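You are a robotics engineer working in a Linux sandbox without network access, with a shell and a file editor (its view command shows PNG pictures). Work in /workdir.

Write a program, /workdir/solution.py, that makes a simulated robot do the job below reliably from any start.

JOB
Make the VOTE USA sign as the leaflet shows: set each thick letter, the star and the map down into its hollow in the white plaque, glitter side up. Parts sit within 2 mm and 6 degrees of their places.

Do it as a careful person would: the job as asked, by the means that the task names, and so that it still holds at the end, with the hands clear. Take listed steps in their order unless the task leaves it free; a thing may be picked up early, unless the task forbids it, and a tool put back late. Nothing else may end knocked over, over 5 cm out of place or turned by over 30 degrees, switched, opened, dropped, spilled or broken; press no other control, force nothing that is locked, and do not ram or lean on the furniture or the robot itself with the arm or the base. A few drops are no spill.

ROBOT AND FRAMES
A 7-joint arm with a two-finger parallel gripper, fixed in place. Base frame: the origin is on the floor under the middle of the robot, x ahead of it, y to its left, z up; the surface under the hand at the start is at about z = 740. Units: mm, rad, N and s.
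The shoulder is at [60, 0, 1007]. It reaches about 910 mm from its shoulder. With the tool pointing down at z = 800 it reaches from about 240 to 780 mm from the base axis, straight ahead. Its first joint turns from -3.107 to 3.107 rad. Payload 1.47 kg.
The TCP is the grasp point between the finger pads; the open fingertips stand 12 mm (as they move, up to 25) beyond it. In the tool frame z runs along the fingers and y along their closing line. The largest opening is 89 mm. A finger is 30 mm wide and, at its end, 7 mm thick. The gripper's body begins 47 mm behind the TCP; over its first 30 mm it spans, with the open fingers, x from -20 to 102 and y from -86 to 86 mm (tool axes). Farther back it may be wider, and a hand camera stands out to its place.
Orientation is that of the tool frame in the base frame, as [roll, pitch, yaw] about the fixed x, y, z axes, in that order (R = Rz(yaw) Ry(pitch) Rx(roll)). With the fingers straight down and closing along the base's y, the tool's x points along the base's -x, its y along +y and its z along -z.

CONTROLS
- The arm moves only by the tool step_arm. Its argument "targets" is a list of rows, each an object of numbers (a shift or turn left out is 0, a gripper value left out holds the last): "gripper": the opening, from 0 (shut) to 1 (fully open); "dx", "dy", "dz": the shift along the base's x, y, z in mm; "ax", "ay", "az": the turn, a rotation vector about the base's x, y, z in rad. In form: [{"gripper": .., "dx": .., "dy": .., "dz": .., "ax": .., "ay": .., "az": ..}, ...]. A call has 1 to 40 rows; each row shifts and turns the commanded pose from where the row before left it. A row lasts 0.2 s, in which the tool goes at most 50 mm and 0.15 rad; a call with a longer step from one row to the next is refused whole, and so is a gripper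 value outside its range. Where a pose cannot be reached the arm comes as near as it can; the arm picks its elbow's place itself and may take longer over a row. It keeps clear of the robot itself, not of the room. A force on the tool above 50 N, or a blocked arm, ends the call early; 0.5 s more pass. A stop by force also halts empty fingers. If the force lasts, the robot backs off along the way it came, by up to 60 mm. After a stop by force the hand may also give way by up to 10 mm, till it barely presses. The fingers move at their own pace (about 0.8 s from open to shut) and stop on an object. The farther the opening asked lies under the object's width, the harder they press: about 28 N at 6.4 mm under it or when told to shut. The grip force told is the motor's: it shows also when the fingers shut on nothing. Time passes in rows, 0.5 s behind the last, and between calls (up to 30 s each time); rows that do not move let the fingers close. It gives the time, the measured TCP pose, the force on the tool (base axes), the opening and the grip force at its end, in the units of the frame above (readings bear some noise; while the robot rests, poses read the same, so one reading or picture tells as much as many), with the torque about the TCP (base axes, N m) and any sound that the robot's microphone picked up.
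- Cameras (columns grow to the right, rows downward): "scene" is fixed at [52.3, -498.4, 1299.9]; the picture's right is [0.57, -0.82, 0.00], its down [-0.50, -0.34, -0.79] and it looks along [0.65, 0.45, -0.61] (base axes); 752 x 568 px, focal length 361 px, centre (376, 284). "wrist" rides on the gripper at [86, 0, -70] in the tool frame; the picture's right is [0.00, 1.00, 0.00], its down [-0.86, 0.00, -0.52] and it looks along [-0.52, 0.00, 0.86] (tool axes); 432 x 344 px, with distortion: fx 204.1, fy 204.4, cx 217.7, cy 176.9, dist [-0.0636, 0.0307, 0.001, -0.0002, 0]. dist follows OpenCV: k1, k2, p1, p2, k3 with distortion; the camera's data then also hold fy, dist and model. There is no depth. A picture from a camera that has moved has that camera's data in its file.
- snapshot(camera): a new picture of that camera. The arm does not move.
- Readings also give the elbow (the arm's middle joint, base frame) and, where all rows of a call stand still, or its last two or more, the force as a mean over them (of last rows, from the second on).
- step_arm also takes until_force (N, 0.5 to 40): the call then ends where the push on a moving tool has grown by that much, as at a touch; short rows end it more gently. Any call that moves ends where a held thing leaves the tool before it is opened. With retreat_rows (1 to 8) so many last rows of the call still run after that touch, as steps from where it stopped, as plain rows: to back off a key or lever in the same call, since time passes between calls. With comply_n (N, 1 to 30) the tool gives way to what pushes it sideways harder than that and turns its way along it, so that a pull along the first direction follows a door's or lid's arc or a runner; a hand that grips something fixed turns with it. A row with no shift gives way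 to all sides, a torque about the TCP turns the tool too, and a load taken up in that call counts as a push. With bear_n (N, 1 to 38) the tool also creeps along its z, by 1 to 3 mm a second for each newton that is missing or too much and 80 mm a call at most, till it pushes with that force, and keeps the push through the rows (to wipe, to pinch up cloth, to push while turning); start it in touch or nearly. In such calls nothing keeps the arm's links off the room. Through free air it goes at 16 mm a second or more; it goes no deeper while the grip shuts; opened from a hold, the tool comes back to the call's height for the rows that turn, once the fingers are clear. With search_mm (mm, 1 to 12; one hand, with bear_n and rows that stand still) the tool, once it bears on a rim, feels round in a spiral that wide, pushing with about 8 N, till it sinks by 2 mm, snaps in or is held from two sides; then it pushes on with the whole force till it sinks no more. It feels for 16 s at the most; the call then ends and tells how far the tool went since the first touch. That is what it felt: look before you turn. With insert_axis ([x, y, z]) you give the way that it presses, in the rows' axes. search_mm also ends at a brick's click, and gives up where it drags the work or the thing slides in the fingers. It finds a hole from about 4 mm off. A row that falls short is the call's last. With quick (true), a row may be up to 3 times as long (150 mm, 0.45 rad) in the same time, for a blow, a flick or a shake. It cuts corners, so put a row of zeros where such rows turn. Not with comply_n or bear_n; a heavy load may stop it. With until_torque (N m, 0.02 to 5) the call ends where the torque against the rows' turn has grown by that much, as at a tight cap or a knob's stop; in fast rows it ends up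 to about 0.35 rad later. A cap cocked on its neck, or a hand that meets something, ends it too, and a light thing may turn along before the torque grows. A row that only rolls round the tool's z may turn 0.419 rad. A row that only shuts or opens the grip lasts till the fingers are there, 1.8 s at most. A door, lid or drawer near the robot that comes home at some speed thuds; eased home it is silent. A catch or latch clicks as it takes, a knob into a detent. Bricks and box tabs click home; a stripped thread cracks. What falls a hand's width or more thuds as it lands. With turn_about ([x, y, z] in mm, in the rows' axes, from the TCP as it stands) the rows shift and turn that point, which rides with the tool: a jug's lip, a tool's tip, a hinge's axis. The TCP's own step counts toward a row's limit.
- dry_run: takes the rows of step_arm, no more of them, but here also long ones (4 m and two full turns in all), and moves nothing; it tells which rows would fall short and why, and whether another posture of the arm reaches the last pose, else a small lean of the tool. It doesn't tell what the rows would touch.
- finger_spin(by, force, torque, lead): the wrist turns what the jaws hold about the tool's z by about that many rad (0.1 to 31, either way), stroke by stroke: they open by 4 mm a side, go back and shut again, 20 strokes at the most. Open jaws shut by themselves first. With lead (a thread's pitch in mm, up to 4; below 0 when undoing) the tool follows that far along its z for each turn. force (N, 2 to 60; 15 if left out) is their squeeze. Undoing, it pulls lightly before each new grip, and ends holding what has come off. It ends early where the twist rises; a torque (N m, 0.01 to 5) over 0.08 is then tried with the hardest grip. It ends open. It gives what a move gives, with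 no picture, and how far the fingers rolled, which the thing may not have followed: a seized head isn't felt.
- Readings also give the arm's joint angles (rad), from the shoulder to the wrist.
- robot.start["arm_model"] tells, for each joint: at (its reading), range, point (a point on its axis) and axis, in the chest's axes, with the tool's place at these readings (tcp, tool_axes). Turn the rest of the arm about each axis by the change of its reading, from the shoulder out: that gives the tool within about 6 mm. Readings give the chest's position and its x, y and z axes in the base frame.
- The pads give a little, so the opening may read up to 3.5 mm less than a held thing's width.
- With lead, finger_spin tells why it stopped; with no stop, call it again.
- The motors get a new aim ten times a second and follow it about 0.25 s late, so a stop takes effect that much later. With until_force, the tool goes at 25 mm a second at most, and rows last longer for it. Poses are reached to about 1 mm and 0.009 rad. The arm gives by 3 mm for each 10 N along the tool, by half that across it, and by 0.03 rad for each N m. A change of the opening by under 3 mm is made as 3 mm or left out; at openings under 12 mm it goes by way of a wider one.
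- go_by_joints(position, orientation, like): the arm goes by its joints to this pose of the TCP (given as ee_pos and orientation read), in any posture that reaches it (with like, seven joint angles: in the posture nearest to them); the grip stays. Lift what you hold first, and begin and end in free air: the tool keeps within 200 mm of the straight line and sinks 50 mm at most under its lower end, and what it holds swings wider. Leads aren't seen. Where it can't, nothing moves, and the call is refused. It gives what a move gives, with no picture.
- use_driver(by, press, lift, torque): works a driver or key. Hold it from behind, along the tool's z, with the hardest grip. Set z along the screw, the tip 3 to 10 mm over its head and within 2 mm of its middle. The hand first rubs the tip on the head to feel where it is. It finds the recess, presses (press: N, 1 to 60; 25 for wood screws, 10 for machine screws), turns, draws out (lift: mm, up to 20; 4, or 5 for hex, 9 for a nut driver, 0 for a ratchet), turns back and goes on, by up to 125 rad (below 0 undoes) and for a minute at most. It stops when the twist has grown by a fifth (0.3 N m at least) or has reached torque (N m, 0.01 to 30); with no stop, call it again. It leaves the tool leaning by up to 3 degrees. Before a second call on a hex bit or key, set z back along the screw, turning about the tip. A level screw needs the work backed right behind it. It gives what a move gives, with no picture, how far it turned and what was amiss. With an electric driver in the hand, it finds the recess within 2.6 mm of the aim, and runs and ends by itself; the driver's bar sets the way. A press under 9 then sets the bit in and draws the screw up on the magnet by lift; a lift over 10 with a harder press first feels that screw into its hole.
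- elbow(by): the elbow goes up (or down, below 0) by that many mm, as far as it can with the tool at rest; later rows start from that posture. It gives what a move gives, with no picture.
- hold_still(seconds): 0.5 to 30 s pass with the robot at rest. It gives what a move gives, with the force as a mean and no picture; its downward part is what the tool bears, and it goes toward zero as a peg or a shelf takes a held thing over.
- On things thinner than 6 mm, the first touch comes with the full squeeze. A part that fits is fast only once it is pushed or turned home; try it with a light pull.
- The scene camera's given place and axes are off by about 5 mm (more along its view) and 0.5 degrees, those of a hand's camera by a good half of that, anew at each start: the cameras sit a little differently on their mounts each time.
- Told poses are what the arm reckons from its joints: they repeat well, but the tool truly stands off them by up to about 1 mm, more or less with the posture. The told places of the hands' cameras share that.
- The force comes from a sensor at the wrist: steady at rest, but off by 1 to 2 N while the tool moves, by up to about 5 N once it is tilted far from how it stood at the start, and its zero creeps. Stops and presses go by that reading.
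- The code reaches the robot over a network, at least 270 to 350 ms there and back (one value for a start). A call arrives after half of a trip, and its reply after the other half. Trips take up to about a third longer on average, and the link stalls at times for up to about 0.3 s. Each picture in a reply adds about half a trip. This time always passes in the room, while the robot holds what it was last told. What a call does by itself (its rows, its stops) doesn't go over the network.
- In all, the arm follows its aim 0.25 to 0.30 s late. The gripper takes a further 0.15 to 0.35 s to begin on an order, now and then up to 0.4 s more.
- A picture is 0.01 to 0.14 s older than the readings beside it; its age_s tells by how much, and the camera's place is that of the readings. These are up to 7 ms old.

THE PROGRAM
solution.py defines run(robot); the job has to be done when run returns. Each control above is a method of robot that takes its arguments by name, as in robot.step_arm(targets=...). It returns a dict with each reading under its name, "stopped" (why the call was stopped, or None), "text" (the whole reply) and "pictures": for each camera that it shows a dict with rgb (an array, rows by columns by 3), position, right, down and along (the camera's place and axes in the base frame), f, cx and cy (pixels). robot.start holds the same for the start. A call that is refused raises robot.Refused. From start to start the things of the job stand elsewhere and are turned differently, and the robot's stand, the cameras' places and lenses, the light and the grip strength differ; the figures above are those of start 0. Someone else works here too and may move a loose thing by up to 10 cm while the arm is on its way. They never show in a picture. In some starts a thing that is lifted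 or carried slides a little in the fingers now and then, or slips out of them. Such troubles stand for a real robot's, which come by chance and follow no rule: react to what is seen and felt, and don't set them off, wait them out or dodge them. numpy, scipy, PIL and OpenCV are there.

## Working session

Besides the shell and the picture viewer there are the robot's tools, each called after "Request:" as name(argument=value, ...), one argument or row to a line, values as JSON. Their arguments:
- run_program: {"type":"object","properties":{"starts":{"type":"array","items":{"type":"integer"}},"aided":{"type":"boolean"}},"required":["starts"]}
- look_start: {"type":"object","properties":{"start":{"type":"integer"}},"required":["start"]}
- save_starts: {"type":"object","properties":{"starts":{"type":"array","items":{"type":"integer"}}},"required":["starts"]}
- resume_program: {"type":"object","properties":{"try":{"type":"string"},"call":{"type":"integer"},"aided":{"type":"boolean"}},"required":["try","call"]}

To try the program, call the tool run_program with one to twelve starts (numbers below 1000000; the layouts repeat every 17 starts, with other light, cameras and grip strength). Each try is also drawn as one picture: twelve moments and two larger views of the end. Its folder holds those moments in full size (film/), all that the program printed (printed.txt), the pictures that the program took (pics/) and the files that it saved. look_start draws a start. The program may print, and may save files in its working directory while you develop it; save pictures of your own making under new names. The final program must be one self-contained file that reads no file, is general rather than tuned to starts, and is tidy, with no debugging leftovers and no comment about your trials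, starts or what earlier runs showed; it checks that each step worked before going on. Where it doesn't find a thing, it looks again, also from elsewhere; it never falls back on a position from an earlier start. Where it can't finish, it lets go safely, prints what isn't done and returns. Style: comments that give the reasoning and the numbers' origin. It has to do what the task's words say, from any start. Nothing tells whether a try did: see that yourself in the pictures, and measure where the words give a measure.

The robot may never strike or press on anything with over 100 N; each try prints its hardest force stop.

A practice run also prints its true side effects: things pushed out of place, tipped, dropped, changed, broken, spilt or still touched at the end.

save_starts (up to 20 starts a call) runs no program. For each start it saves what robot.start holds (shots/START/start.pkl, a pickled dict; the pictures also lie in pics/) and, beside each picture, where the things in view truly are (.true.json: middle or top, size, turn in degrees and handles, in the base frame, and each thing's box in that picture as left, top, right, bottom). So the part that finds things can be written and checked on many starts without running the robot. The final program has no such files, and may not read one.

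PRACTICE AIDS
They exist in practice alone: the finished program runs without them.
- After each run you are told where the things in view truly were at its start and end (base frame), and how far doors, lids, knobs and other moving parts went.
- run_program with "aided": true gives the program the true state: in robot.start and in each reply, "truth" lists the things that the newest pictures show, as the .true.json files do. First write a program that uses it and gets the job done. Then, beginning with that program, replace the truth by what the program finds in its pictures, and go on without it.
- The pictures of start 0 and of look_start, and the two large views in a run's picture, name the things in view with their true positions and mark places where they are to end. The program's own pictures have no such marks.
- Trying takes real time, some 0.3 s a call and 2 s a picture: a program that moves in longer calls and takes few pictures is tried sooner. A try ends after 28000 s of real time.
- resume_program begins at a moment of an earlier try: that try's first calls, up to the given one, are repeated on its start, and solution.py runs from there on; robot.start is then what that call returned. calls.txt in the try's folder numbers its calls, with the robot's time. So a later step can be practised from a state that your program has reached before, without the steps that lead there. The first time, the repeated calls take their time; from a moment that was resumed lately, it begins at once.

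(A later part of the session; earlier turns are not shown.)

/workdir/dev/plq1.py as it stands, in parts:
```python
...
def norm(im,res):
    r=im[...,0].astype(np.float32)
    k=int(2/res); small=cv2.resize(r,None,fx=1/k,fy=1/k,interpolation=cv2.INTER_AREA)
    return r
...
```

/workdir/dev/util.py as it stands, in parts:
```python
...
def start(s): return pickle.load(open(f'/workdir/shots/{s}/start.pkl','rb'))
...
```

```bash
cd /workdir/dev; cat src/60_plan.py src/99_debug.py; cat build.sh sum.sh t45.py
```

```text
# ---------------------------------------------------------------- where the hand can go
# A tool pose is [x, y, z, yaw, tilt]. Yaw is the direction in which the camera stands out; tilt
# swings the fingers towards that side, so that their closing line always stays level.

MARGIN = 10.0  # kept between the hand and the walls or the leaflet
TIGHT = 5.0  # the same where a part leaves no choice
TIGHTEST = 3.5  # ... and where it lies in a lane that is hardly wider than the hand
HOVER = 70.0  # TCP over the table on the way: a carried part clears seated ones by 10 mm
WRIST_TURN = 2.65  # of the last joint's 3.05 rad; nearer its stop the arm swings the elbow down
WRIST_BEND = 0.25  # a wrist that gets straighter than this may flip over
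WRIST_REACH = 638.0  # shoulder to wrist, of 649 mm with the arm stretched


def tool_axes(poses):
    """Rotation matrices of tool poses."""
    ahead, up = at_height(unit(poses[..., 3]), 0), np.array([0.0, 0.0, 1.0])
    c, s = np.cos(poses[..., 4:5]), np.sin(poses[..., 4:5])
    x, z = c * ahead + s * up, s * ahead - c * up
    return np.stack([x, np.cross(z, x), z], -1)


def to_base(poses, points):
    """Tool-frame points in the base frame, for each of the poses."""
    return poses[..., None, :3] + points @ np.swapaxes(tool_axes(poses), -1, -2)


def bearing(poses):
    return np.arctan2(poses[..., 1] - SHOULDER[1], poses[..., 0] - SHOULDER[0])


def unwound(poses):
    """The same poses with the yaw that the wrist reaches without passing its stop."""
    poses = np.array(poses, float)
    poses[..., 3] = bearing(poses) + wrap(poses[..., 3] - bearing(poses))
    return poses


def wrist_of(poses):
    """Where the wrist is with the elbow up, the axis about which it bends, and how far it is bent.

    From the arm's model: the wrist lies 247 mm behind the TCP and 76 mm off the tool's axis; it is
    351 mm from the elbow and that 298 mm from the shoulder; the forearm points 0.22 rad lower still.
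    """
    axis = tool_axes(poses)[..., 2]
    flange = poses[..., :3] - 247 * axis
    wrist = flange - 76 * at_height(unit(bearing(flange)), 0)
    for _ in range(3):
        outward, far = unit(bearing(wrist)), np.linalg.norm(wrist - SHOULDER, axis=-1, keepdims=True)
        pitch = (np.arcsin((wrist - SHOULDER)[..., 2:] / far) - 0.22
                 - np.arccos(np.clip((351 ** 2 + far ** 2 - 298 ** 2) / (2 * 351 * far), -1, 1)))
        hinge = np.cross(np.concatenate([outward * np.cos(pitch), np.sin(pitch)], -1), axis)
        bend = hinge[..., 1] * outward[..., 0] - hinge[..., 0] * outward[..., 1]
        hinge /= np.linalg.norm(hinge, axis=-1, keepdims=True) + 1e-9
        wrist = flange - 76 * np.cross(axis, hinge)
    return wrist, hinge, bend


def reachable(poses, slack=0.0):
    wrist, _, bend = wrist_of(poses)
    stretch = np.linalg.norm(wrist - SHOULDER, axis=-1)
    turn = abs(poses[..., 3] - bearing(poses)) + 0.8 * abs(poses[..., 4])
    return ((stretch < WRIST_REACH + 6 * slack) & (stretch > 170)
            & (turn < WRIST_TURN + 0.15 * slack) & (bend > WRIST_BEND - 0.05 * slack))


# Balls that cover the hand: x, y, z and radius in the tool frame, and the share of the opening by
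# which they move along y. They are the fingers, knuckles, body, side box, camera and flange.
HAND_BALLS = np.array(
    [(0, side * 5, z, 17, side / 2) for side in (1, -1) for z in (8, -20)]
    + [(0, side * 27, -50, 21, side / 2) for side in (1, -1)]
    + [(0, side * y, z, r, 0) for side in (1, -1) for y, z, r in ((26, -72, 30), (18, -120, 38))]
    + [(-38, 0, -85, 22, 0), (-38, 0, -108, 22, 0), (86, 0, -78, 23, 0), (55, 0, -95, 22, 0)]
    + [(0, 42, -160, 16, 0), (0, -42, -160, 16, 0), (0, 0, -170, 44, 0), (0, 0, -215, 48, 0), (0, 0, -260, 52, 0)])


class Room:
    """The table's frame and height, and the leaflet's pose (None if there is none)."""

    def __init__(self, table, z, leaflet):
        self.table, self.z, self.leaflet = table, z, leaflet

    def inset(self, xy):
        """How far points lie inside this job's share of the table."""
        u, v = np.moveaxis(local(xy, self.table), -1, 0)
        return np.minimum(np.minimum(-u, OWN_LENGTH + u), np.minimum(v, TABLE_DEPTH - v))

    def gap(self, points):
        """A lower bound of the distance to the walls, the next job and the leaflet."""
        u, v, z = np.moveaxis(local(points, self.table) - [0, 0, self.z], -1, 0)
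        door_frame = np.hypot(np.maximum(-u, 0), np.maximum(v + 20, 0))  # stands proud of the wall
        next_job = np.maximum(NEXT_JOB[0] + u, z - NEXT_JOB[1])
        gap = np.min([WALL_GAP - u, TABLE_DEPTH - v, door_frame, next_job], 0)
        if self.leaflet is None:
            return gap
        # A wedge without an end on the left, where the next job's leaflet stands in the same row.
        u, v, z = np.moveaxis(local(points, self.leaflet) - [0, 0, self.z], -1, 0)
        before = z * np.sin(LEAFLET_LEAN) - v * np.cos(LEAFLET_LEAN)
        beside = u - LEAFLET_SIZE[0] / 2
        above = z - LEAFLET_SIZE[1] * np.cos(LEAFLET_LEAN)
        return np.minimum(gap, np.hypot(np.maximum(beside, 0), np.maximum(np.maximum(before, above), 0)))

    def clearance(self, poses, opening):
        """The least gap round the hand and wrist. All but the fingers also stay over the work."""
        spread = np.multiply.outer(opening, HAND_BALLS[:, 4:] * [0, 1, 0])
        centres, radii = to_base(poses, HAND_BALLS[:, :3] + spread), HAND_BALLS[:, 3]
        gaps = self.gap(centres) - radii
        over = centres[..., 4:, 2] - radii[4:] - (self.z + PLAQUE_HEIGHT)
        # The wrist's housing stands out 88 mm to the right; the elbow's wandering adds up to 12 mm.
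        wrist, hinge, _ = wrist_of(poses)
        housing = np.minimum(self.gap(wrist) - 70, self.gap(wrist - 45 * hinge) - 55)
        return np.minimum(np.minimum(gaps.min(-1), over.min(-1)), housing)

    def route(self, start, goal, opening, carrying):
        """Poses to go through from start to goal, or None.

        If the straight way is blocked, the hand slides to a roomy spot, turns there and slides on.
        A carried part stays low and over the table, so that a slip does no harm.
        """
        here, there = self.clearance(np.array([start, goal]), opening)
        least = min(MARGIN, here, there) - 2
        if there < TIGHTEST - 1:
            return None

        def free(a, b):
            count = int(np.max(abs(b - a) / [8, 8, 8, 0.06, 0.06])) + 2
            poses = np.linspace(a, b, count)[1:]
            return reachable(poses, 1).all() and self.clearance(poses, opening).min() > least

        if free(start, goal):
            return [goal]
        level = max(start[2], goal[2])
        heights = [level] if carrying else [level, level + 90, max(level, self.z + 310)]
        spots = placed(corners(np.arange(-940, -50, 40), np.arange(50, 400, 40), heights), self.table)
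        # A lane beside the leaflet has to be entered and left along its middle.
        mouths = turned(corners([0], np.arange(-240, 0, 40), [0]), self.table[2])
        spots = np.vstack([spots, start[:3] + mouths, goal[:3] + mouths])
        way = np.linalg.norm(spots - start[:3], axis=1) + np.linalg.norm(spots - goal[:3], axis=1)
        spots = spots[np.argsort(way)]
        for share in ((0.5, 0.5), (0, 1)):
            turns = [start[3:] + part * (goal[3:] - start[3:]) for part in share]
            first, second = (np.c_[spots, np.tile(turn, (len(spots), 1))] for turn in turns)
            roomy = np.minimum(self.clearance(first, opening), self.clearance(second, opening)) > least
            for a, b in zip(first[roomy], second[roomy]):
                if free(start, a) and free(b, goal) and free(a, b):
                    return [a, goal] if share[0] == share[1] else [a, b, goal]
        return None

    def viewpoints(self, target, height, camera, yaw_now, slant):
        """Tool poses at this height, or higher, that look down on a point, the best first.

        camera is the camera's place in the tool frame; slant is how far it should stand aside of
        the point for each mm of height.
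        """
        aside = np.vstack([[0, 0]] + [r * unit(np.arange(12) * np.pi / 6) for r in (0.2, 0.4, 0.6, 0.8)])
        poses = np.array([(*offset, z, yaw, tilt) for offset in aside for z in (height, height + 60)
                          for yaw in np.radians(np.arange(0, 360, 15)) for tilt in (0, 0.25, 0.5, 0.7)])
        axes, miss = tool_axes(poses), np.linalg.norm(poses[:, :2] - slant, axis=1)
        eye = axes @ camera
        sight = np.c_[-poses[:, :2], -np.ones(len(poses))]
        poses[:, :2] = target[:2] + poses[:, :2] * (poses[:, 2:3] + eye[:, 2:] - target[2]) - eye[:, :2]
        poses = unwound(poses)
        # The camera looks 0.54 rad inwards; its picture is clear from 0.15 to 0.65 rad.
        x, y, z = np.einsum("ni,nij->jn", sight, axes)
        inwards = np.arctan2(-x, z)
        gap = self.clearance(poses, FULL_OPENING)
        good = reachable(poses) & (gap > MARGIN) & (inwards > 0.15) & (inwards < 0.65) & (abs(y) < 0.45 * z)
        cost = (6 * miss + 1.5 * poses[:, 4] + 0.4 * abs(poses[:, 3] - yaw_now) + 10 / np.maximum(gap, 1)
                + 0.04 * (poses[:, 2] - height))
        return poses[good][np.argsort(cost[good])]


# ---------------------------------------------------------------- grips

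SLACK = 5.0  # between a pad and the part on the way down
SETTING_TIPS = 7.5  # fingertips over a part's underside: they end 1.5 mm over the plaque
SHIFTING_TIPS = 3.5  # the same for a part that is only moved on the table
SETTING_TILTS = (0.0, 0.2, -0.2)  # up to 0.2 rad the pads still bear on their full width
SHIFTING_TILTS = (0.0, 0.2, -0.2, 0.35, -0.35, 0.5, 0.62, 0.75, 0.87)
TURNING_TILTS = (-0.58, 0.9)  # as far apart as the table allows the camera and the hand's body
DRAGGING_TILTS = (0.0, 0.2, -0.2, 0.35, -0.35, 0.45, 0.55, -0.5, 0.63, 0.75, 0.87)

# tool: the tool's pose in the part's frame, with z from the part's underside. firmness: by how many
# mm the two pads' contacts overlap along the pads; below zero only friction keeps the part from turning.
Grip = collections.namedtuple("Grip", "tool width firmness")


def pad_span(tilt, tip, depth):
    """Middle (from the TCP, along the yaw) and half length of a level cut through a pad, depth
    above its lowest corner."""
    if tilt == 0:
        return 0.0, FINGER_WIDTH / 2
    side, slope = np.sign(tilt), np.tan(abs(tilt))
    corner = tip * np.sin(tilt) - side * FINGER_WIDTH / 2 * np.cos(tilt)
    back, on = depth * slope, min(depth / slope, FINGER_WIDTH / np.cos(tilt) - depth * slope)
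    return corner + side * (on - back) / 2, (on + back) / 2


@functools.cache
def grips_of(part, tilts, tips):
    """All ways in which the flat pads hold this part without wedging it out."""
    outline, normals = trace(part.outer, 0.4)
    grips = []
    for yaw in np.radians(np.arange(0, 360, 6)):
        (along, across), facing = turned(outline, -yaw).T, turned(normals, -yaw)[:, 1]
        for tilt, shift in itertools.product(tilts, (0, -4, 4, -8, 8)):
            depth = PART_HEIGHT - tips - 2.5
            under = abs(along - shift) <= pad_span(tilt, 0, depth)[1]
            high, low = across[under].max(), across[under].min()
            one = under & (across > high - 0.4) & (facing > 0.92)
            other = under & (across < low + 0.4) & (facing < -0.92)
            if not (one.any() and other.any()):
                continue
            firmness = min(along[one].max() - along[other].min(), along[other].max() - along[one].min())
            if firmness < -4:
                continue
            tip = fingertip(high - low)
            xy = turned([shift - pad_span(tilt, tip, depth)[0], (high + low) / 2], yaw)
            z = tips + tip * np.cos(tilt) + FINGER_WIDTH / 2 * abs(np.sin(tilt))
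            grips.append((*xy, z, yaw, tilt, high - low, min(firmness, 8) - 0.25 * abs(shift)))
    grips = np.array(grips)
    return Grip(grips[:, :5], grips[:, 5], grips[:, 6])


def tool_for(tool, pose, underside):
    """Base-frame tool poses from tool poses in the frame of a part."""
    poses = placed(tool, pose)
    poses[..., 2] += underside
    poses[..., 3] += pose[2]
    return unwound(poses)


def finger_gap(poses, openings, things):
    """The least level distance from the fingers to the things (shape, pose, top) that reach up to them."""
    rim = [(x, y, z) for x in np.linspace(-15, 15, 7) for y, z in ((0, 0), (7, 0), (14, -12), (0, -12), (14, -24))]
    points = np.array(rim) + np.stack([0 * openings, openings / 2, fingertip(openings)], -1)[:, None]
    points = to_base(poses, np.concatenate([points, points * [1, -1, 1]], 1))
    gap = np.full(len(poses), 80.0)
    for shape, pose, top in things:
        near = np.linalg.norm(poses[:, :2] - pose[:2], axis=1) < shape.radius + 90
        distance = np.where(points[near, :, 2] < top + 1, shape.distance(points[near], pose), 80)
        gap[near] = np.minimum(gap[near], distance.min(1))
    return gap


import pickle, time, sys, traceback, inspect
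np.set_printoptions(suppress=True, precision=2, linewidth=200)
LOG=[]; OUT=open('notes.txt','w'); CTX={}
def note(*a):
    j=CTX.get('job')
    print('%5.0f'%(j.arm.reading['time'] if j else 0),*[round(float(x),2) if isinstance(x,(float,np.floating)) else x for x in a],file=OUT,flush=True)
def callers(n=3): 
    f=sys._getframe(2); o=[]
    while f and len(o)<n:
        if f.f_code.co_name not in('g','<genexpr>'): o.append(f.f_code.co_name)
        f=f.f_back
    return '/'.join(o)
def look(self):
    if self.reading['time']>3000 or len(LOG)>320: raise RuntimeError('too long')
    r=self.robot.snapshot(camera='wrist'); j=CTX['job']
    tag=callers()
    LOG.append(dict(tag=tag,pic=r['pictures']['wrist'],truth=r.get('truth'),mount=self.mount,r={k:v for k,v in self.reading.items() if k not in('pictures','truth')},hold=j.hold and (j.hold.part.name,)+tuple(j.hold[1:]),top=j.top,plaque=j.plaque,seated=[p.name for p in j.seated],loose={p.name:tuple(s) for p,s in j.loose.items()},room=j.room and (j.room.table,j.room.z,j.room.leaflet)))
    note('#%d'%(len(LOG)-1),tag,self.pose)
    return View(r['pictures']['wrist'], self.mount, (self.position, self.rotation, self.opening))
Arm.look=look
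_move=Arm.move
def move(self,goal,*a,**k):
    c=callers(3); j=CTX['job']; CTX['n']=CTX.get('n',0)+c.startswith('settle')
    if 'lower_to/insert' in c and j.hold: CTX['s']=turned((self.position+self.rotation@j.hold.origin)[:2]-j.home(j.hold.part)[:2],-self.pose[3])
    try: ok=_move(self,goal,*a,**k)
    except Slipped:
        note('SLIP',j.hold and j.hold.part.name,c,self.pose,self.opening,self.reading['stopped']); raise
    st=self.reading['stopped'] or ''
    if 'leant' in self.reading['text']: note('STOP LEANT',c,self.pose,self.reading['joint angles'],[x for x in self.reading['text'].split('\n') if 'leant' in x])
    if 'lower_to/insert' in c and k.get('step')==1 and j.hold:
        p=self.position+self.rotation@j.hold.origin; h=j.home(j.hold.part); yaw=self.pose[3]+j.hold.heading
        per=2*np.pi/j.hold.part.symmetry
        note('TOUCH',j.hold.part.name,'%.2f %.2f %.2f %.2f'%(*turned(p[:2]-h[:2],-self.pose[3]),np.degrees((yaw-h[2]+per/2)%per-per/2),p[2]-j.top+6),CTX.pop('n',0),'hold %.2f %.2f %.2f %.4f'%(*j.hold.origin,j.hold.heading),'' if 'changed by' in st else st[:200] or 'NOSTOP')
    elif not ok and not ('changed by' in st and ('feel' in c or 'set_down' in c)): note('STOP',c,self.pose-goal,self.reading['force'],self.opening,st[:200],'reach' if 'out of reach' in self.reading['text'] else '')
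    if c.startswith('drag'): note('  dragmove',self.pose-goal,self.reading['force'])
    return ok
Arm.move=move
def spy(name,show=lambda r:r,quiet=lambda r:False):
    if not hasattr(Job,name): return
    f=getattr(Job,name)
    def g(self,*a,**k):
        r=f(self,*a,**k)
        if not quiet(r): note('  ',name,*[x.name for x in a if isinstance(x,Part)],show(r))
        return r
    setattr(Job,name,g)
_fit=fit_part
def fit_part(views,part,*a,**k):
    r=_fit(views,part,*a,**k); c=callers(1); j=CTX['job']
    if c=='recognise': CTX.setdefault('f',[]).append('%s%.2f'%(part.name,r.share))
    else: note('   fit',c,part.name,relative(r.pose,j.arm.pose[[0,1,3]])*[1,1,57.3],r.top-j.top,r.share)
    return r
_fh=fit_hold
def fit_hold(views,hold):
    r=_fh(views,hold); note('   hold',r.origin-hold.origin,57.3*(r.heading-hold.heading)); return r
spy('recognise',lambda r:(len(r),' '.join(CTX.pop('f',[]))))
for n in 'check_again pick insert is_seated shift set_down setting_grip shifting_grip rescue retrieve drag dragging_way catch turn_up move_neighbour'.split(): spy(n)
spy('feel',lambda r:r and r-CTX['job'].top); spy('track_plaque',quiet=lambda r:r); spy('travel',quiet=lambda r:r); spy('locate',quiet=lambda r:r)
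_sf=spot_fallen
def spot_fallen(views,part,centre,z,th):
    r=_sf(views,part,centre,z,th); t=[t for l in LOG[-len(views):] for t in l['truth'] or [] if 'thick' in t['name'] and (' %s letter'%part.name.lower() in t['name'] or part.name in t['name'])]
    LOG[-1]['fallen']=(part.name,len(views),centre)
    note('FALLEN',part.name,t and (t[0]['centre'],t[0]['yaw'],t[0]['tilt']),*['(%.0f %.0f %.0f y%.0f l%.0f s%.2f)'%(*s.pose[:2],s.top-8,np.degrees(s.pose[2]),57*np.linalg.norm(s.lean),s.share) for s in r[:3]]); return r
spot_fallen=spot_fallen
_find=Traces.find
def find(self,part,half,*a):
    r=_find(self,part,half,*a); n=len(self.eyes); t=[t for l in LOG[-n:] for t in l['truth'] or [] if 'thick' in t['name'] and (' %s letter'%part.name.lower() in t['name'] or part.name in t['name'])]
    LOG[-1]['body']=(part.name,n,self.grid.xy.mean((0,1)),half)
    note('BODY',part.name,half,n,t and (t[0]['centre'],t[0]['tilt']),'->',r.middle.round(),'%.0f s%.2f'%(np.degrees(np.arccos(np.clip(r.axes[2,2],-1,1))),r.score)); return r
Traces.find=find
_init=Job.__init__
def init(self,robot):
    CTX['job']=self; _init(self,robot)
Job.__init__=init
_run=run
def run(robot):
    try: _run(robot)
    except Exception: traceback.print_exc(); traceback.print_exc(file=OUT)
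    finally:
        j=CTX['job']; note('END',''.join(p.name for p in j.seated),j.top,'cpu',time.process_time())
        pickle.dump(LOG,open('log.pkl','wb'))
cd /workdir/dev; if [ "$1" = final ]; then cat src/[0-8]*.py > ../solution.py; else cat src/*.py > ../solution.py; fi; python3 -m py_compile ../solution.py
cd /workdir/runs; for r in $1; do echo "== $r"; grep -E 'TOUCH|STOP|SLIP|DROP|FALLEN|Error|GiveUp|insert False|is_seated .* False|place .* False|shift |drag |END|pick .* False|travel False|locate|track_plaque|set_down False|rescue|retrieve' $r/notes.txt | grep -v '#' | grep -vE 'STOP lower_to/(drag|retrieve).*changed by' | cut -c1-150 | awk '{ if ($2=="TOUCH") {if ($3!=last) printf "%s:",$3; last=$3; printf "%.0f ",$7} else if ($2=="STOP"||$2=="SLIP"||$2=="END"||$2=="FALLEN"||$2~/Error|GiveUp/||$1~/Error|GiveUp/) {printf "\n   %s\n   ",$0; last=""} else {printf "[%s %s %s] ",$2,$3,$4; last=""} }' | grep -v '^ *$' | head -${2:-40}; done
from lib import *
for f in sorted(glob.glob('/workdir/runs/0[23][0-9]*/log.pkl')):
    if not any(k in f for k in ('023_','024_','021_','022_','026_','027_')): continue
    L=pickle.load(open(f,'rb')); J=np.array([l['r']['joint angles'] for l in L]); E=np.array([l['r']['elbow'] for l in L])
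    Pp=np.array([l['r']['ee_pos'] for l in L]); Rr=Rotation.from_euler('xyz',[l['r']['orientation'] for l in L]).as_matrix()
    poses=np.c_[Pp,[yaw_of(r) for r in Rr],np.arcsin(Rr[:,2,0])]
    side=np.sum((E-SHOULDER)[:,:2]*unit(bearing(wrist_of(poses)[0])+np.pi/2),1)
    if abs(J[1:,2]).max()>1.5 or abs(side[1:]).max()>45:
        print(f.split('/')[3],'roll %.3f side %.0f'%(abs(Rr[:,2,1]).max(),abs(side[1:]).max()),''.join('%d'%min(9,abs(q)*3) for q in J[:,2])[:110])
        print(' '*33,''.join('%d'%min(9,abs(s)/20) for s in side)[:110])
```

```bash
cd /workdir/runs; ls | tail -25; for d in 037_* 036_*; do echo == $d; cut -c1-260 $d/printed.txt | head -12; done; cd ../dev; python3 -c "
import pickle,glob,numpy as np
s=pickle.load(open('/workdir/shots/1063/start.pkl','rb'))
print(s['arm_model'])
for f in sorted(glob.glob('/workdir/shots/*/start.pkl'),key=lambda f:int(f.split('/')[3])):
    s=pickle.load(open(f,'rb')); print(f.split('/')[3],np.round(s['joint angles'],2).tolist(),s['ee_pos'],s['elbow'])
" | cut -c1-900 | head -110
```

```text
024_start125
025_start12
025_start14
025_start7
026_start12
026_start7
027_start15
027_start3
027_start9
028_start15
029_start15
030_start1
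030_start10
030_start15
031_start10
031_start13
031_start5
036_start1004
036_start1063
036_start1069
036_start1070
036_start1079
036_start13
036_start5
037_start105
== 037_start105
None [ 2.1   1.03 -1.83  1.52  1.03  1.82  1.26] [-19.1, 237.0, 1167.9] [313.5, 465.9, 1043.1] 
None [ 2.1   1.03 -1.83  1.52  1.03  1.82  1.27] [-19.1, 237.0, 1167.9] [313.5, 465.8, 1043.1] time: 18.0
ee_pos: [313.5, 465.8, 1043.1]
orientation: [3.14, -0.002, -0.829]
force: [-0.1, -0.2, -0.2]
moment: [0.03, -0.02, 0.01]
opening: 88.8
gripper_force: 0.1
joint angles: [2.098, 1.035, -1.827, 1.52, 1.028, 1.817, 1.267]
elbow: [-19.1, 237.0, 1167.9]
out of reach, approached as far as the arm can: row 1
chest position: [0.1, -0.0, 1007.1]
== 036_start1004
True 1251 !1295 1298 !1298 1299 [ 0.32 -0.35 -0.27  2.21 -0.09  1.27 -0.91]
[480.  307.5   5.5] 1303 1303 1297 [ 0.72  0.04 -0.09  1.77  0.    1.33 -2.4 ]
== 036_start1063
False 1203 !1299 1299 !1299 1299 !1299 1300 !1300 1298 !1298 1298 !1298 [ 2.41  0.31 -2.55  2.13  0.18  1.28 -0.75]
[462.5 377.5   5.8] 1296 !1302 1299 !1299 1300 1275 !1282 [ 2.99 -0.27 -2.1   1.63 -0.23  1.38 -2.22]
== 036_start1069
True 1239 !1283 1286 !1286 1287 !1287 1289 [-0.53 -0.49  0.16  2.19  0.08  1.44  0.92]
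[497.5 330.    5.6] 1287 !1287 [-0.24  0.22  0.99  1.66 -0.18  1.36  2.53]
== 036_start1070
True 1229 !1283 1284 [-0.12 -0.55  0.05  2.2   0.02  1.48 -1.83]
[352.5 380.    5.2] 1290 !1290 1303 [ 0.42 -0.12  0.46  1.94  0.06  1.31 -2.45]
== 036_start1079
True 1232 !1295 1299 !1303 [-0.68 -0.24  0.32  2.22  0.08  1.14  1.73]
[297.5 362.5   2.5] 1276 !1301 [ 0.45 -0.3   0.47  2.09  0.13  1.32  2.28]
== 036_start13
True 1241 !1287 1289 !1289 1289 [-0.44 -0.49  0.1   2.17  0.04  1.46  0.96]
[455.  332.5   5.5] 1299 [-0.28  0.04  1.    1.8  -0.03  1.32  2.43]
== 036_start5
True 1231 !1285 1287 [-0.22 -0.53  0.05  2.17  0.02  1.5   1.78]
[180.  382.5   5.4] 1244 !1251 1280 !1296 [ 0.85 -0.4   0.35  2.19  0.14  1.32  2.27]
{'at': [1.42244, 1.05331, -2.07956, 2.05303, 0.87371, 1.71618, 2.31937], 'range': [[-3.05433, 3.05433], [-2.02458, 2.05949], [-3.05433, 3.05433], [-0.05236, 3.15905], [-3.05433, 3.05433], [-1.65806, 3.10669], [-3.05433, 3.05433]], 'point': [[60.0, 0.0, 0.0], [60.0, 0.0, 0.0], [97.7, 251.8, 144.9], [141.1, 232.6, 167.2], [410.6, 30.3, 266.2], [410.6, 30.3, 266.2], [462.4, -25.4, 169.3]], 'axis': [[0.0, 0.0, 1.0], [-0.989, 0.1479, 0.0], [0.1285, 0.8595, 0.4947], [0.5456, 0.3552, -0.759], [0.6741, -0.7242, 0.1457], [0.732, 0.6813, -0.0007], [0.0, -0.001, -1.0]], 'slides': [False, False, False, False, False, False, False], 'tcp': [462.4, -25.5, 19.5], 'tool_axes': [[-1.0, -0.001, 0.0], [-0.001, 1.0, -0.001], [0.0, -0.001, -1.0]]}
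0 [0.85, 0.0, 0.04, 1.86, 0.0, 1.27, -2.26] [365.7, 370.4, 1027.2] [93.9, 41.0, 1299.9]
1 [1.11, -0.31, 0.02, 2.05, 0.0, 1.4, -2.02] [224.6, 350.4, 1074.2] [41.1, -34.8, 1302.0]
2 [0.88, -0.18, 0.02, 2.0, 0.0, 1.32, -2.24] [323.6, 334.6, 1047.8] [57.9, 0.1, 1305.0]
3 [1.33, -0.86, -0.87, 2.14, -0.62, 1.63, -2.51] [413.2, 4.4, 1060.8] [52.1, -202.9, 1224.0]
4 [-1.21, -0.78, 0.8, 2.35, 0.54, 1.42, 2.47] [388.5, -49.7, 1008.4] [31.1, 183.1, 1240.1]
5 [-1.5, -0.96, 0.77, 2.12, 0.62, 1.77, 2.29] [377.5, -50.6, 1091.1] [81.0, 219.0, 1207.0]
6 [1.63, -0.59, -1.11, 2.04, -0.52, 1.41, -2.45] [468.1, 100.1, 1029.9] [114.9, -140.0, 1264.1]
7 [0.79, 0.04, 0.03, 1.73, 0.0, 1.37, -2.33] [395.9, 358.1, 1059.8] [103.8, 47.2, 1298.1]
8 [0.6, -0.04, 0.0, 1.88, 0.0, 1.29, -2.54] [447.4, 263.5, 1035.6] [95.0, 23.9, 1302.1]
9 [1.27, -0.4, -0.7, 2.16, -0.27, 1.3, -2.46] [414.4, 166.9, 1026.0] [69.0, -84.0, 1292.1]
10 [1.61, -0.66, -1.01, 1.95, -0.55, 1.58, -2.44] [455.7, 82.9, 1079.0] [109.9, -156.0, 1256.1]
11 [1.45, 1.06, -2.07, 2.08, 0.88, 1.7, 2.33] [462.4, -19.7, 1018.3] [136.0, 235.0, 1173.1]
12 [-0.76, -0.26, 0.32, 2.05, 0.08, 1.34, 2.67] [436.0, -155.8, 1054.3] [51.9, 31.1, 1303.1]
13 [-1.6, -0.88, 0.79, 2.12, 0.58, 1.7, 2.2] [377.6, -105.1, 1083.8] [104.1, 199.9, 1222.9]
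14 [-1.34, -0.3, -0.0, 2.25, 0.0, 1.18, 1.8] [148.4, -377.7, 998.2] [52.0, 33.9, 1303.0]
15 [1.16, -0.64, -0.62, 2.26, -0.35, 1.44, -2.45] [375.5, 110.3, 1047.8] [31.7, -141.1, 1268.3]
16 [1.45, -0.83, -0.88, 2.19, -0.6, 1.56, -2.37] [408.5, 63.4, 1044.2] [76.8, -196.8, 1229.9]
1000 [-0.95, -0.33, -0.02, 2.31, -0.01, 1.16, 2.18] [271.8, -310.1, 989.2] [32.2, 37.0, 1301.1]
1001 [-1.74, -0.76, 1.04, 1.96, 0.63, 1.61, 2.32] [451.3, -102.9, 1069.0] [136.0, 171.1, 1239.0]
1002 [0.52, 0.02, 0.07, 1.87, -0.0, 1.25, -2.56] [462.5, 266.8, 1017.9] [108.1, 30.9, 1298.9]
1003 [1.27, -0.51, -0.72, 2.35, -0.35, 1.21, -2.39] [388.6, 153.4, 982.1] [61.0, -113.9, 1281.8]
1004 [1.4, -0.83, -1.0, 2.15, -0.67, 1.53, -2.52] [440.3, 2.6, 1026.0] [69.1, -201.0, 1226.1]
1005 [0.36, 0.02, 0.12, 1.96, -0.0, 1.16, -2.65] [484.6, 225.1, 986.9] [113.2, 26.8, 1298.9]
1006 [1.47, -0.33, 0.02, 2.3, 0.0, 1.17, -1.66] [90.8, 375.3, 991.5] [55.0, -43.8, 1301.0]
1007 [1.13, -0.65, -0.61, 2.2, -0.35, 1.5, -2.5] [381.0, 90.6, 1067.4] [25.9, -141.0, 1266.9]
1008 [0.91, -0.37, 0.0, 2.28, 0.0, 1.24, -2.23] [285.6, 290.8, 1013.7] [24.1, -45.1, 1299.1]
1009 [0.78, -0.32, -0.07, 2.32, -0.02, 1.14, -2.42] [348.3, 242.0, 982.5] [32.0, -32.9, 1301.2]
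1010 [1.44, -0.45, -0.81, 2.06, -0.33, 1.41, -2.41] [417.7, 166.4, 1058.1] [84.9, -100.1, 1286.0]
1011 [1.16, -0.44, -0.01, 2.18, -0.0, 1.4, -1.99] [203.2, 318.6, 1066.4] [30.1, -71.0, 1295.0]
1012 [1.06, -0.46, 0.02, 2.22, 0.01, 1.39, -2.07] [221.9, 302.1, 1059.1] [18.1, -73.0, 1293.0]
1013 [1.57, -0.61, -1.18, 1.9, -0.56, 1.51, -2.65] [498.2, 11.6, 1057.1] [108.0, -152.2, 1258.0]
1014 [0.72, -0.22, -0.06, 1.98, -0.01, 1.38, -2.47] [387.3, 253.6, 1068.4] [52.1, -11.1, 1304.1]
1015 [-1.16, -0.02, -0.02, 1.91, 0.0, 1.26, 1.96] [239.8, -436.1, 1022.4] [76.9, -43.1, 1301.0]
1016 [-1.67, -0.76, 1.02, 1.91, 0.63, 1.67, 2.42] [458.5, -61.5, 1088.2] [122.2, 177.0, 1238.1]
1017 [-1.81, -0.74, 1.06, 2.02, 0.63, 1.55, 2.24] [441.7, -138.5, 1050.5] [146.1, 161.9, 1241.1]
1018 [-0.27, 0.03, -0.25, 1.95, 0.01, 1.16, 2.62] [478.5, -237.2, 987.3] [112.9, -27.9, 1299.1]
1019 [1.47, -0.69, -1.16, 2.08, -0.63, 1.42, -2.61] [479.5, 0.2, 1010.4] [91.0, -174.9, 1245.9]
1020 [1.02, -0.44, -0.43, 2.19, -0.18, 1.36, -2.48] [380.9, 169.9, 1047.3] [36.0, -81.1, 1292.1]
1021 [-0.98, 0.04, 0.37, 1.95, -0.02, 1.16, 2.54] [455.6, -279.4, 985.3] [108.9, -38.9, 1298.0]
1022 [1.58, -0.66, -1.09, 2.11, -0.58, 1.41, -2.44] [459.7, 81.6, 1016.7] [107.8, -160.0, 1253.1]
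1023 [1.52, -0.69, -1.07, 2.07, -0.6, 1.47, -2.51] [464.9, 44.5, 1031.2] [98.0, -169.8, 1248.0]
1024 [1.3, 0.05, 0.01, 1.63, 0.0, 1.46, -1.83] [184.4, 475.2, 1089.8] [77.0, 64.0, 1297.0]
1025 [0.95, -0.43, 0.0, 2.18, 0.0, 1.39, -2.18] [262.1, 288.4, 1061.1] [16.9, -59.9, 1295.1]
1026 [0.71, -0.21, 0.03, 1.93, 0.0, 1.42, -2.41] [368.3, 280.5, 1084.8] [51.9, -5.2, 1305.0]
1027 [0.98, -0.21, -0.42, 2.06, -0.09, 1.28, -2.55] [427.0, 209.4, 1031.7] [70.1, -24.2, 1304.1]
1028 [1.29, -0.85, -0.77, 2.14, -0.56, 1.66, -2.48] [390.7, 23.0, 1079.0] [42.1, -197.0, 1229.0]
1029 [1.64, -0.59, -1.02, 2.07, -0.5, 1.42, -2.36] [442.0, 136.6, 1036.5] [114.0, -136.0, 1265.9]
1030 [1.57, -0.6, -1.23, 1.84, -0.56, 1.53, -2.71] [509.7, -13.7, 1064.6] [110.0, -151.0, 1258.9]
1031 [-1.78, -0.75, 1.06, 2.04, 0.64, 1.54, 2.25] [444.3, -130.1, 1043.2] [142.8, 167.0, 1239.0]
1032 [-0.7, -0.05, 0.03, 1.8, 0.0, 1.4, 2.47] [423.8, -287.9, 1073.8] [89.0, -22.0, 1302.0]
1033 [-1.81, -0.8, 1.1, 2.1, 0.7, 1.5, 2.21] [443.9, -131.0, 1015.8] [152.1, 177.9, 1226.9]
1034 [-1.14, -0.34, 0.0, 2.07, 0.0, 1.41, 2.01] [221.1, -341.5, 1076.4] [40.1, 44.9, 1301.0]
1035 [0.78, -0.46, 0.02, 2.37, 0.01, 1.23, -2.35] [298.8, 245.0, 1006.0] [0.2, -57.0, 1293.2]
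1036 [1.27, -0.09, 0.02, 1.8, 0.0, 1.43, -1.85] [184.5, 435.1, 1084.7] [67.0, 26.0, 1303.0]
1037 [1.0, -0.34, -0.38, 2.07, -0.13, 1.39, -2.48] [388.8, 200.5, 1066.8] [48.0, -55.1, 1298.8]
1038 [1.18, -0.63, -0.59, 2.19, -0.34, 1.5, -2.43] [373.0, 119.3, 1070.4] [36.0, -137.0, 1270.0]
1039 [1.62, -0.62, -1.12, 2.1, -0.56, 1.38, -2.42] [463.4, 97.9, 1011.7] [115.0, -149.0, 1259.0]
1040 [1.39, -0.85, -0.85, 2.14, -0.6, 1.63, -2.43] [406.5, 34.7, 1064.5] [63.0, -201.0, 1226.0]
1041 [1.1, -0.81, -0.65, 2.17, -0.46, 1.66, -2.57] [369.7, 16.1, 1090.2] [5.1, -179.0, 1238.8]
1042 [1.48, -0.78, -0.92, 2.18, -0.6, 1.52, -2.36] [416.1, 77.7, 1035.2] [85.9, -188.0, 1237.1]
1043 [0.99, -0.43, 0.0, 2.36, 0.0, 1.22, -2.15] [250.2, 291.8, 1000.2] [19.1, -63.0, 1294.8]
1044 [0.77, -0.14, 0.03, 2.14, 0.0, 1.14, -2.35] [359.0, 307.8, 985.7] [65.9, 7.9, 1305.1]
1045 [1.03, -0.28, 0.04, 2.04, 0.01, 1.38, -2.08] [247.5, 349.2, 1068.0] [42.0, -25.9, 1303.0]
1046 [1.57, -0.59, -1.18, 1.85, -0.54, 1.54, -2.67] [500.7, 8.6, 1071.3] [108.1, -147.0, 1260.9]
1047 [0.78, -0.2, -0.17, 2.06, -0.04, 1.28, -2.52] [411.2, 233.6, 1033.2] [61.8, -11.2, 1304.1]
1048 [-0.58, 0.02, -0.06, 1.9, 0.0, 1.22, 2.51] [450.3, -287.5, 1007.9] [108.0, -35.1, 1299.0]
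1049 [1.51, -0.66, -1.23, 2.04, -0.63, 1.4, -2.65] [495.0, -7.3, 1004.8] [100.0, -169.2, 1249.1]
1050 [1.24, -0.41, -0.76, 2.27, -0.3, 1.19, -2.51] [421.3, 142.5, 985.2] [68.2, -88.0, 1291.0]
1051 [-0.59, -0.06, 0.0, 1.92, 0.0, 1.29, 2.56] [444.5, -253.3, 1034.8] [87.8, -18.1, 1303.0]
1052 [0.63, 0.03, 0.05, 1.85, -0.0, 1.26, -2.46] [438.1, 305.1, 1021.5] [107.0, 37.0, 1298.9]
1053 [0.9, 0.05, 0.03, 1.76, -0.0, 1.33, -2.21] [356.1, 396.4, 1043.9] [101.2, 54.0, 1297.1]
1054 [-0.67, -0.24, 0.2, 2.14, 0.05, 1.24, 2.65] [427.2, -178.1, 1017.4] [52.0, 20.0, 1303.9]
1055 [-0.49, 0.01, -0.02, 1.9, 0.0, 1.22, 2.63] [478.4, -236.9, 1008.3] [109.0, -28.2, 1299.1]
1056 [1.6, -0.76, -1.12, 2.15, -0.68, 1.43, -2.4] [458.3, 63.2, 997.9] [112.0, -184.0, 1235.1]
1057 [1.08, -0.81, -0.76, 2.11, -0.52, 1.67, -2.69] [389.4, -37.2, 1089.1] [3.8, -180.9, 1235.9]
1058 [1.03, -0.71, -0.47, 2.43, -0.31, 1.37, -2.42] [335.7, 118.8, 1017.7] [-0.1, -146.1, 1259.9]
1059 [1.22, -0.32, -0.73, 2.17, -0.23, 1.22, -2.55] [435.6, 158.4, 1006.0] [72.9, -64.1, 1297.1]
1060 [1.39, -0.74, -0.99, 1.98, -0.6, 1.61, -2.63] [455.1, -14.7, 1074.6] [72.1, -181.0, 1243.0]
1061 [-0.71, -0.23, 0.09, 2.0, 0.02, 1.37, 2.52] [399.3, -233.4, 1063.7] [50.7, 13.9, 1304.2]
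1062 [1.06, -0.06, 0.01, 1.97, 0.0, 1.23, -2.07] [280.2, 404.2, 1013.4] [76.9, 31.8, 1303.0]
1063 [1.42, 1.05, -2.08, 2.05, 0.87, 1.72, 2.32] [462.2, -25.6, 1026.3] [141.0, 233.1, 1174.2]
1064 [1.35, -0.78, -1.0, 2.01, -0.64, 1.62, -2.65] [450.2, -38.4, 1065.3] [62.0, -192.1, 1233.9]
1065 [0.4, 0.03, 0.12, 1.96, -0.0, 1.15, -2.62] [477.0, 238.3, 982.9] [112.0, 28.9, 1298.9]
1066 [-1.82, -0.78, 1.09, 2.09, 0.68, 1.5, 2.2] [441.3, -139.5, 1021.1] [152.1, 172.0, 1232.0]
1067 [0.97, -0.18, 0.0, 2.09, 0.0, 1.23, -2.17] [299.6, 349.6, 1015.7] [58.9, -1.0, 1304.9]
1068 [-0.68, -0.21, 0.04, 1.93, 0.01, 1.41, 2.5] [396.4, -247.0, 1080.8] [53.9, 7.0, 1305.1]
1069 [-1.61, -0.89, 0.8, 2.14, 0.6, 1.68, 2.19] [377.2, -106.0, 1075.3] [106.0, 202.9, 1220.0]
1070 [1.29, -0.98, -0.76, 2.15, -0.62, 1.77, -2.48] [376.2, -15.3, 1085.3] [32.9, -223.9, 1202.0]
1071 [-1.73, -0.77, 1.06, 2.03, 0.65, 1.56, 2.31] [451.5, -102.9, 1047.4] [134.0, 175.0, 1236.1]
1072 [0.95, -0.33, 0.0, 2.23, 0.0, 1.24, -2.19] [281.0, 308.4, 1017.4] [33.0, -36.9, 1301.2]
1073 [1.36, 0.08, 0.01, 1.6, 0.0, 1.46, -1.77] [159.3, 491.1, 1087.1] [74.9, 75.1, 1295.0]
1074 [0.66, -0.08, 0.0, 2.0, 0.0, 1.22, -2.48] [417.0, 279.5, 1011.6] [83.0, 18.0, 1303.1]
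1075 [0.72, 0.03, 0.03, 1.69, -0.0, 1.42, -2.39] [416.6, 333.8, 1075.7] [106.0, 41.9, 1298.0]
1076 [1.03, 0.07, 0.02, 1.8, -0.0, 1.27, -2.09] [308.3, 434.4, 1021.7] [97.0, 64.0, 1294.9]
1077 [-1.81, -0.74, 1.05, 2.0, 0.62, 1.56, 2.24] [441.4, -139.5, 1054.7] [146.2, 161.1, 1242.0]
1078 [1.65, -0.67, -1.13, 2.19, -0.62, 1.33, -2.35] [450.0, 109.9, 983.8] [120.1, -159.9, 1251.1]
1079 [-1.87, -0.88, 1.15, 2.16, 0.79, 1.48, 2.14] [442.9, -134.9, 985.0] [168.0, 190.0, 1209.1]
```

```bash
cd /workdir/dev; python3 t45.py 2>&1 | cut -c1-170; cat /workdir/runs/037_start105/printed.txt | tail -22 | cut -c1-200
```

```text
021_start52 roll 0.013 side 46 12111111111010000000000001000111101000001000011111111110101011100001111110000010000010011100010000000
                                  60000001110110000100001111200121121111002011000102200001202221101111211110011121211121111111120110000
021_start53 roll 0.008 side 46 3122222221100100000000111100000000000000000001000000000001001000000000000110000000000000000101001
                                  9011111111101200010011111100000000011000011111111110111000010000111110000221011122201111220121110
021_start54 roll 0.009 side 51 000000011000000000000100000101000000000101000000001000000000001011111100000000111000
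                                  000000000000100100000100000000220111110010110000112000001000001120111200111001222000
021_start56 roll 0.016 side 54 100010000000000000000000111100111111000000000011000000000000000000000000000000110000001000000000111
                                  400121000000000010000000222200121222000001100001100000000000002000000000000111000000001000000000000
021_start58 roll 0.015 side 67 12211111100000110000001201100000011100021110000000010000000000000111121000000000000001011112110001100010012000
                                  11111002200000010000021212211000011111101210010000010001100101110100011001000000001211211002210001100101212000
021_start60 roll 0.007 side 59 000000000001000000000000000000010000000002222000111000000001111001000000000000000000
                                  000000000002100100000200000000021110000002121000222000111010111112121001111110000000
021_start61 roll 0.009 side 48 33222222233000000000001000000001000000011100000000100000000000000000000100000000000000001111000000100000000000
                                  90000002211010000000002200111000000000000000111111001000011111000000001000001111121110001222000001110111110000
021_start62 roll 0.016 side 54 12111111000010000000100000100211100022211000001111110000110000111111110000001000000
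                                  51100002000010000110200000111022200010122101101011221000110000121000120000111000000
021_start64 roll 0.010 side 52 3111111110000010000000001100100110000000000000011011100000000000000000000000011110000000000000000
                                  9000000100000011000000000000100010002000011100022022211011111111100000000100000101101110001000000
021_start66 roll 0.006 side 188 366666655776766678776877736665578776677766686666678776678776676687766877766877756676766765
                                  732222211226454621232223213439932447723447712435631336732555721224457224456222232111143466
023_start102 roll 0.009 side 53 3211110100000001000000001100011000112000001000000011000110112211100011110
                                  9211100110000000000000111110011100122110002000000011000010102220100022000
023_start103 roll 0.008 side 88 0223333221200010100000000000000000011100000001111100011111000000035687787777
                                  0001111211100011210000000011100001100111000002221101112211001000003423323221
023_start104 roll 0.007 side 54 322200111000000000000000100000011001111100000000001110000000100000000000000011011001101
                                  911100000001101000000000100000011001122201100101111010000011100000000001211022011112200
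023_start105 roll 0.007 side 191 65555555533110000000000000000000000000000001120011100000000010100010000011000
                                  99999999921220000000010000100000011111110002220022200001111110111020011122000
023_start106 roll 0.006 side 52 32211110011111001000000000000000000000000000001100000111221100000000000
                                  62111100011110002010121220000000001000000010002201000110201211100000000
023_start107 roll 0.008 side 53 0001010001100010000000001100000000110000000000000110112200011011223
                                  0012121002200010100000001200000111111110000000011000110000000000210
023_start108 roll 0.008 side 52 343332221200000000000000110000000000011000000001000000011000000000000000000
                                  920000000200100000000000000000000000022111110002200011122000000000001000111
023_start109 roll 0.007 side 52 00000010011010001100000001100000000001120000011112221111100000000000111110000
                                  00000000000010000110000101000000010112220000111222201221200111100000112220000
023_start110 roll 0.009 side 49 00001100022100001111001000000011000110001100000000000111110011000110
                                  00011200100000000120211110000000011010110110001000000111200001000110
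023_start112 roll 0.006 side 51 1111100011100000000000000012200010011110000000000111001100000000000011000110000
                                  6000000000000000000000001100111111111121100000000221002210000001100122011120000
023_start113 roll 0.007 side 63 01111000000000000000000000001100022110000000000000000221212100000000000
                                  00000000000000000100010110001200020230000000000000011121012221100000000
024_start114 roll 0.007 side 193 00000000011000001100012113210011000000000000010000000011000220001100011011000110000
                                  01001210111000000100191122310001011000000000030000000000011101000001111222001210000
024_start115 roll 0.008 side 73 00000000010110000000000000000000100001000001000011110112431100000100000
                                  00000000000210000000020110000000100112111111100000122111031100000200000
024_start116 roll 0.007 side 98 31000000011100001000132200012211211001000000000000220000000000011000
                                  93100221221000001000412300010200112001110000000000100000001100121001
024_start117 roll 0.008 side 49 00001110010100000000000001100100000000000000000000000000011000011000111111
                                  00000000011210110000000000100100110110000012101110000100122111122000111221
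024_start118 roll 0.009 side 54 10000000011111001110121100000000000111100010000000111000000000111000110010010100111000000
                                  40000000000211001110211000110001111001110000011000001100000000001000220010011101112000000
024_start119 roll 0.005 side 64 00000000111121102211000001000000011000000101111000000000000000001100000110000000100010000000000000000000000000
                                  00000001100110001210110012012011111000000002211100000000000000001110210020000000100020000000010000011000000002
024_start120 roll 0.008 side 159 355555566766677677778787667766777668887666663450010010000110100111110001100000100
                                  711111122124433412211024321377334671112103572231121111000110100221110021111011110
024_start121 roll 0.011 side 47 3222220000011000110000001001100000000000000000000000000000000001110000000000000000000000000000000000110000010
                                  9111110000022000010011002001201100000000121111000000100110011111010000000001000001111000011011000011221112200
024_start122 roll 0.006 side 200 1333331335678898678788888888787877878778777778778787897878888777888878787788777
                                  7999994991121202211011213121123223131112300122321323103230222211102132223313221
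024_start123 roll 0.006 side 58 00011110000000000000010000000001100000000001100000000001001100000000000
                                  00000000000000001000020000000001000000110001101100000001001110000001000
024_start124 roll 0.007 side 56 000101000110001000000001100011000110101100011000110001110000000112
                                  001212100120000010000002200011101011110000101011000000000000000100
024_start125 roll 0.006 side 49 000000000000001100000000000000000000000000000000000000000000210000000000000000000010110010000000
                                  000000000000001000000011000110001100011111000000000001100011221000000011100000111110121120000000
026_start12 roll 0.009 side 73 01000010011010001100002021011001010000000001000000000011000000110010000001011110100000000000000000010000100110
                                  12100121211000000100232022100000000000000000000000000000000001010021100000010010010000000000000000001100000000
026_start7 roll 0.011 side 59 00000000011110001100000002221100000000110100000000000000000000000000011000001111110000000013000000001111100001
                                  00000000000010000110110002012200111000221011000001100000000001000011111000001001110000000010010000002201211001
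027_start15 roll 0.008 side 60 12201110010100000000000001100001000001001111100011000000000000000000001000000000000100000000000000000000000000
                                  61100000011210110000000000100000000112111221100022011000000000000000110010100001000000000100000000100000000000
027_start3 roll 0.015 side 50 22111221112000110000000000001011110100000001000010000001000000000000000000110010000000000000000000000000000000
                                  92011110000000120010110110001111111101010000000000000011111000000011100000111110000000000000000000000000000000
027_start9 roll 0.009 side 50 21222010010110001000100000000000000010000000000000000000000021100011000000111000001001000010000000000010000001
                                  31112000010120001111010000000000110020000000111000000001100010101111000000010000010111111111000000000111111111
force: [-0.1, -0.2, -0.2]
moment: [0.03, -0.02, 0.01]
opening: 88.8
gripper_force: 0.1
joint angles: [2.098, 1.035, -1.827, 1.52, 1.028, 1.817, 1.267]
elbow: [-19.1, 237.0, 1167.9]
out of reach, approached as far as the arm can: row 1
chest position: [0.1, -0.0, 1007.1]
chest axes: [[1.0, 0.0, 0.0], [0.0, 1.0, 0.0], [0.0, 0.0, 1.0]]
None [ 2.1   1.03 -1.83  1.52  1.03  1.82  1.27] [-19.1, 237.0, 1167.9] [313.4, 465.8, 1043.1] 
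None [ 2.1   1.03 -1.83  1.52  1.03  1.82  1.27] [-19.1, 237.0, 1167.9] [313.4, 465.8, 1043.1] 
None [ 1.3   0.18 -0.25  1.61  0.04  1.36  1.87] [99.9, 95.9, 1286.3] [313.3, 465.4, 1043.2] time: 23.2
ee_pos: [313.3, 465.4, 1043.2]
orientation: [-3.142, -0.005, -0.831]
force: [0.1, 0.0, 0.3]
moment: [0.01, 0.03, 0.0]
opening: 88.8
gripper_force: 0.1
joint angles: [1.299, 0.182, -0.251, 1.606, 0.042, 1.361, 1.874]
elbow: [99.9, 95.9, 1286.3]
chest position: [0.1, -0.0, 1007.1]
chest axes: [[1.0, 0.0, 0.0], [0.0, 1.0, 0.0], [0.0, 0.0, 1.0]]
```

```bash
cd /workdir/dev; cat > t46.py <<'E'
import pickle,glob,numpy as np
from scipy.spatial.transform import Rotation as R
from scipy.optimize import least_squares
def fk(m,q):
    T=np.eye(3); t=np.zeros(3); el=None
    for i in range(7):
        r=R.from_rotvec(np.array(m['axis'][i])*(q[i]-m['at'][i])).as_matrix(); p=np.array(m['point'][i])
        if i==3: el=T@p+t
        t=t+T@(p-r@p); T=T@r
    return T@np.array(m['tcp'])+t, T@np.array(m['tool_axes']).T, el
for f in sorted(glob.glob('/workdir/shots/*/start.pkl'),key=lambda f:int(f.split('/')[3])):
    s=pickle.load(open(f,'rb')); m=s['arm_model']; q0=np.array(m['at'])
    if abs(q0[2])<0.55: continue
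    p0,A0,_=fk(m,q0); b=np.arctan2(p0[1],p0[0]-60); out=[]
    for turn in (2.5,1.8,1.3):
        tt=np.sign(q0[6])*turn
        def res(x):
            p,A,_=fk(m,[b,x[0],0,x[1],0,x[2],tt]); return np.r_[p-p0,300*(A[:,2]-[0,0,-1])]
        x=least_squares(res,[0,1.9,1.3]).x; q1=np.array([b,x[0],0,x[1],0,x[2],tt])
        P=np.array([fk(m,q0+(q1-q0)*a)[0]-p0 for a in np.linspace(0,1,21)])
        out.append('%.0f/%.0f'%(np.linalg.norm(P[:,:2],axis=1).max(),P[:,2].min()))
    print(f.split('/')[3],np.round(q0[:3],1),out[0],np.round(x,2))
E
python3 t46.py | head -50
```

```text
3 [ 1.3 -0.9 -0.9] 24/0 [-0.43  2.19  1.38]
4 [-1.2 -0.8  0.8] 10/0 [-0.5   2.39  1.25]
5 [-1.5 -1.   0.8] 29/0 [-0.53  2.17  1.49]
6 [ 1.6 -0.6 -1.1] 14/0 [-0.2   2.07  1.27]
9 [ 1.3 -0.4 -0.7] 3/-0 [-0.29  2.17  1.26]
10 [ 1.6 -0.7 -1. ] 22/0 [-0.25  1.98  1.41]
11 [ 1.4  1.1 -2.1] 75/-168 [-0.25  2.16  1.24]
13 [-1.6 -0.9  0.8] 24/0 [-0.49  2.16  1.46]
15 [ 1.2 -0.6 -0.6] 6/0 [-0.49  2.27  1.36]
16 [ 1.4 -0.8 -0.9] 19/-0 [-0.42  2.23  1.34]
1001 [-1.7 -0.8  1. ] 28/0 [-0.25  2.01  1.38]
1003 [ 1.3 -0.5 -0.7] 3/-0 [-0.37  2.37  1.15]
1004 [ 1.4 -0.8 -1. ] 22/-0 [-0.33  2.21  1.27]
1007 [ 1.1 -0.6 -0.6] 7/0 [-0.49  2.22  1.42]
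1010 [ 1.4 -0.5 -0.8] 6/0 [-0.29  2.07  1.35]
1013 [ 1.6 -0.6 -1.2] 23/0 [-0.14  1.93  1.35]
1016 [-1.7 -0.8  1. ] 32/-0 [-0.25  1.96  1.44]
1017 [-1.8 -0.7  1.1] 24/0 [-0.25  2.06  1.33]
1019 [ 1.5 -0.7 -1.2] 18/-0 [-0.19  2.12  1.21]
1022 [ 1.6 -0.7 -1.1] 15/-0 [-0.23  2.14  1.23]
1023 [ 1.5 -0.7 -1.1] 19/0 [-0.24  2.11  1.27]
1028 [ 1.3 -0.8 -0.8] 21/-0 [-0.5   2.19  1.45]
1029 [ 1.6 -0.6 -1. ] 13/-0 [-0.25  2.1   1.29]
1030 [ 1.6 -0.6 -1.2] 25/0 [-0.1   1.87  1.37]
1031 [-1.8 -0.7  1.1] 24/0 [-0.25  2.08  1.31]
1033 [-1.8 -0.8  1.1] 24/-0 [-0.24  2.15  1.23]
1038 [ 1.2 -0.6 -0.6] 6/0 [-0.49  2.21  1.42]
1039 [ 1.6 -0.6 -1.1] 14/-0 [-0.21  2.13  1.22]
1040 [ 1.4 -0.9 -0.8] 23/-0 [-0.44  2.19  1.4 ]
1041 [ 1.1 -0.8 -0.7] 15/-0 [-0.57  2.2   1.5 ]
1042 [ 1.5 -0.8 -0.9] 18/0 [-0.39  2.23  1.3 ]
1046 [ 1.6 -0.6 -1.2] 24/0 [-0.13  1.88  1.39]
1049 [ 1.5 -0.7 -1.2] 18/-0 [-0.14  2.08  1.2 ]
1050 [ 1.2 -0.4 -0.8] 2/-0 [-0.28  2.28  1.15]
1056 [ 1.6 -0.8 -1.1] 18/0 [-0.24  2.2   1.18]
1057 [ 1.1 -0.8 -0.8] 19/0 [-0.49  2.16  1.48]
1059 [ 1.2 -0.3 -0.7] 1/-0 [-0.23  2.17  1.2 ]
1060 [ 1.4 -0.7 -1. ] 26/0 [-0.28  2.02  1.4 ]
1063 [ 1.4  1.1 -2.1] 74/-168 [-0.25  2.13  1.26]
1064 [ 1.3 -0.8 -1. ] 27/0 [-0.29  2.06  1.38]
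1066 [-1.8 -0.8  1.1] 23/-0 [-0.24  2.14  1.24]
1069 [-1.6 -0.9  0.8] 24/-0 [-0.49  2.19  1.44]
1070 [ 1.3 -1.  -0.8] 29/0 [-0.55  2.2   1.48]
1071 [-1.7 -0.8  1.1] 26/0 [-0.25  2.07  1.32]
1077 [-1.8 -0.7  1.1] 25/0 [-0.25  2.05  1.34]
1078 [ 1.6 -0.7 -1.1] 13/-0 [-0.22  2.23  1.14]
1079 [-1.9 -0.9  1.2] 25/-0 [-0.22  2.22  1.14]
```

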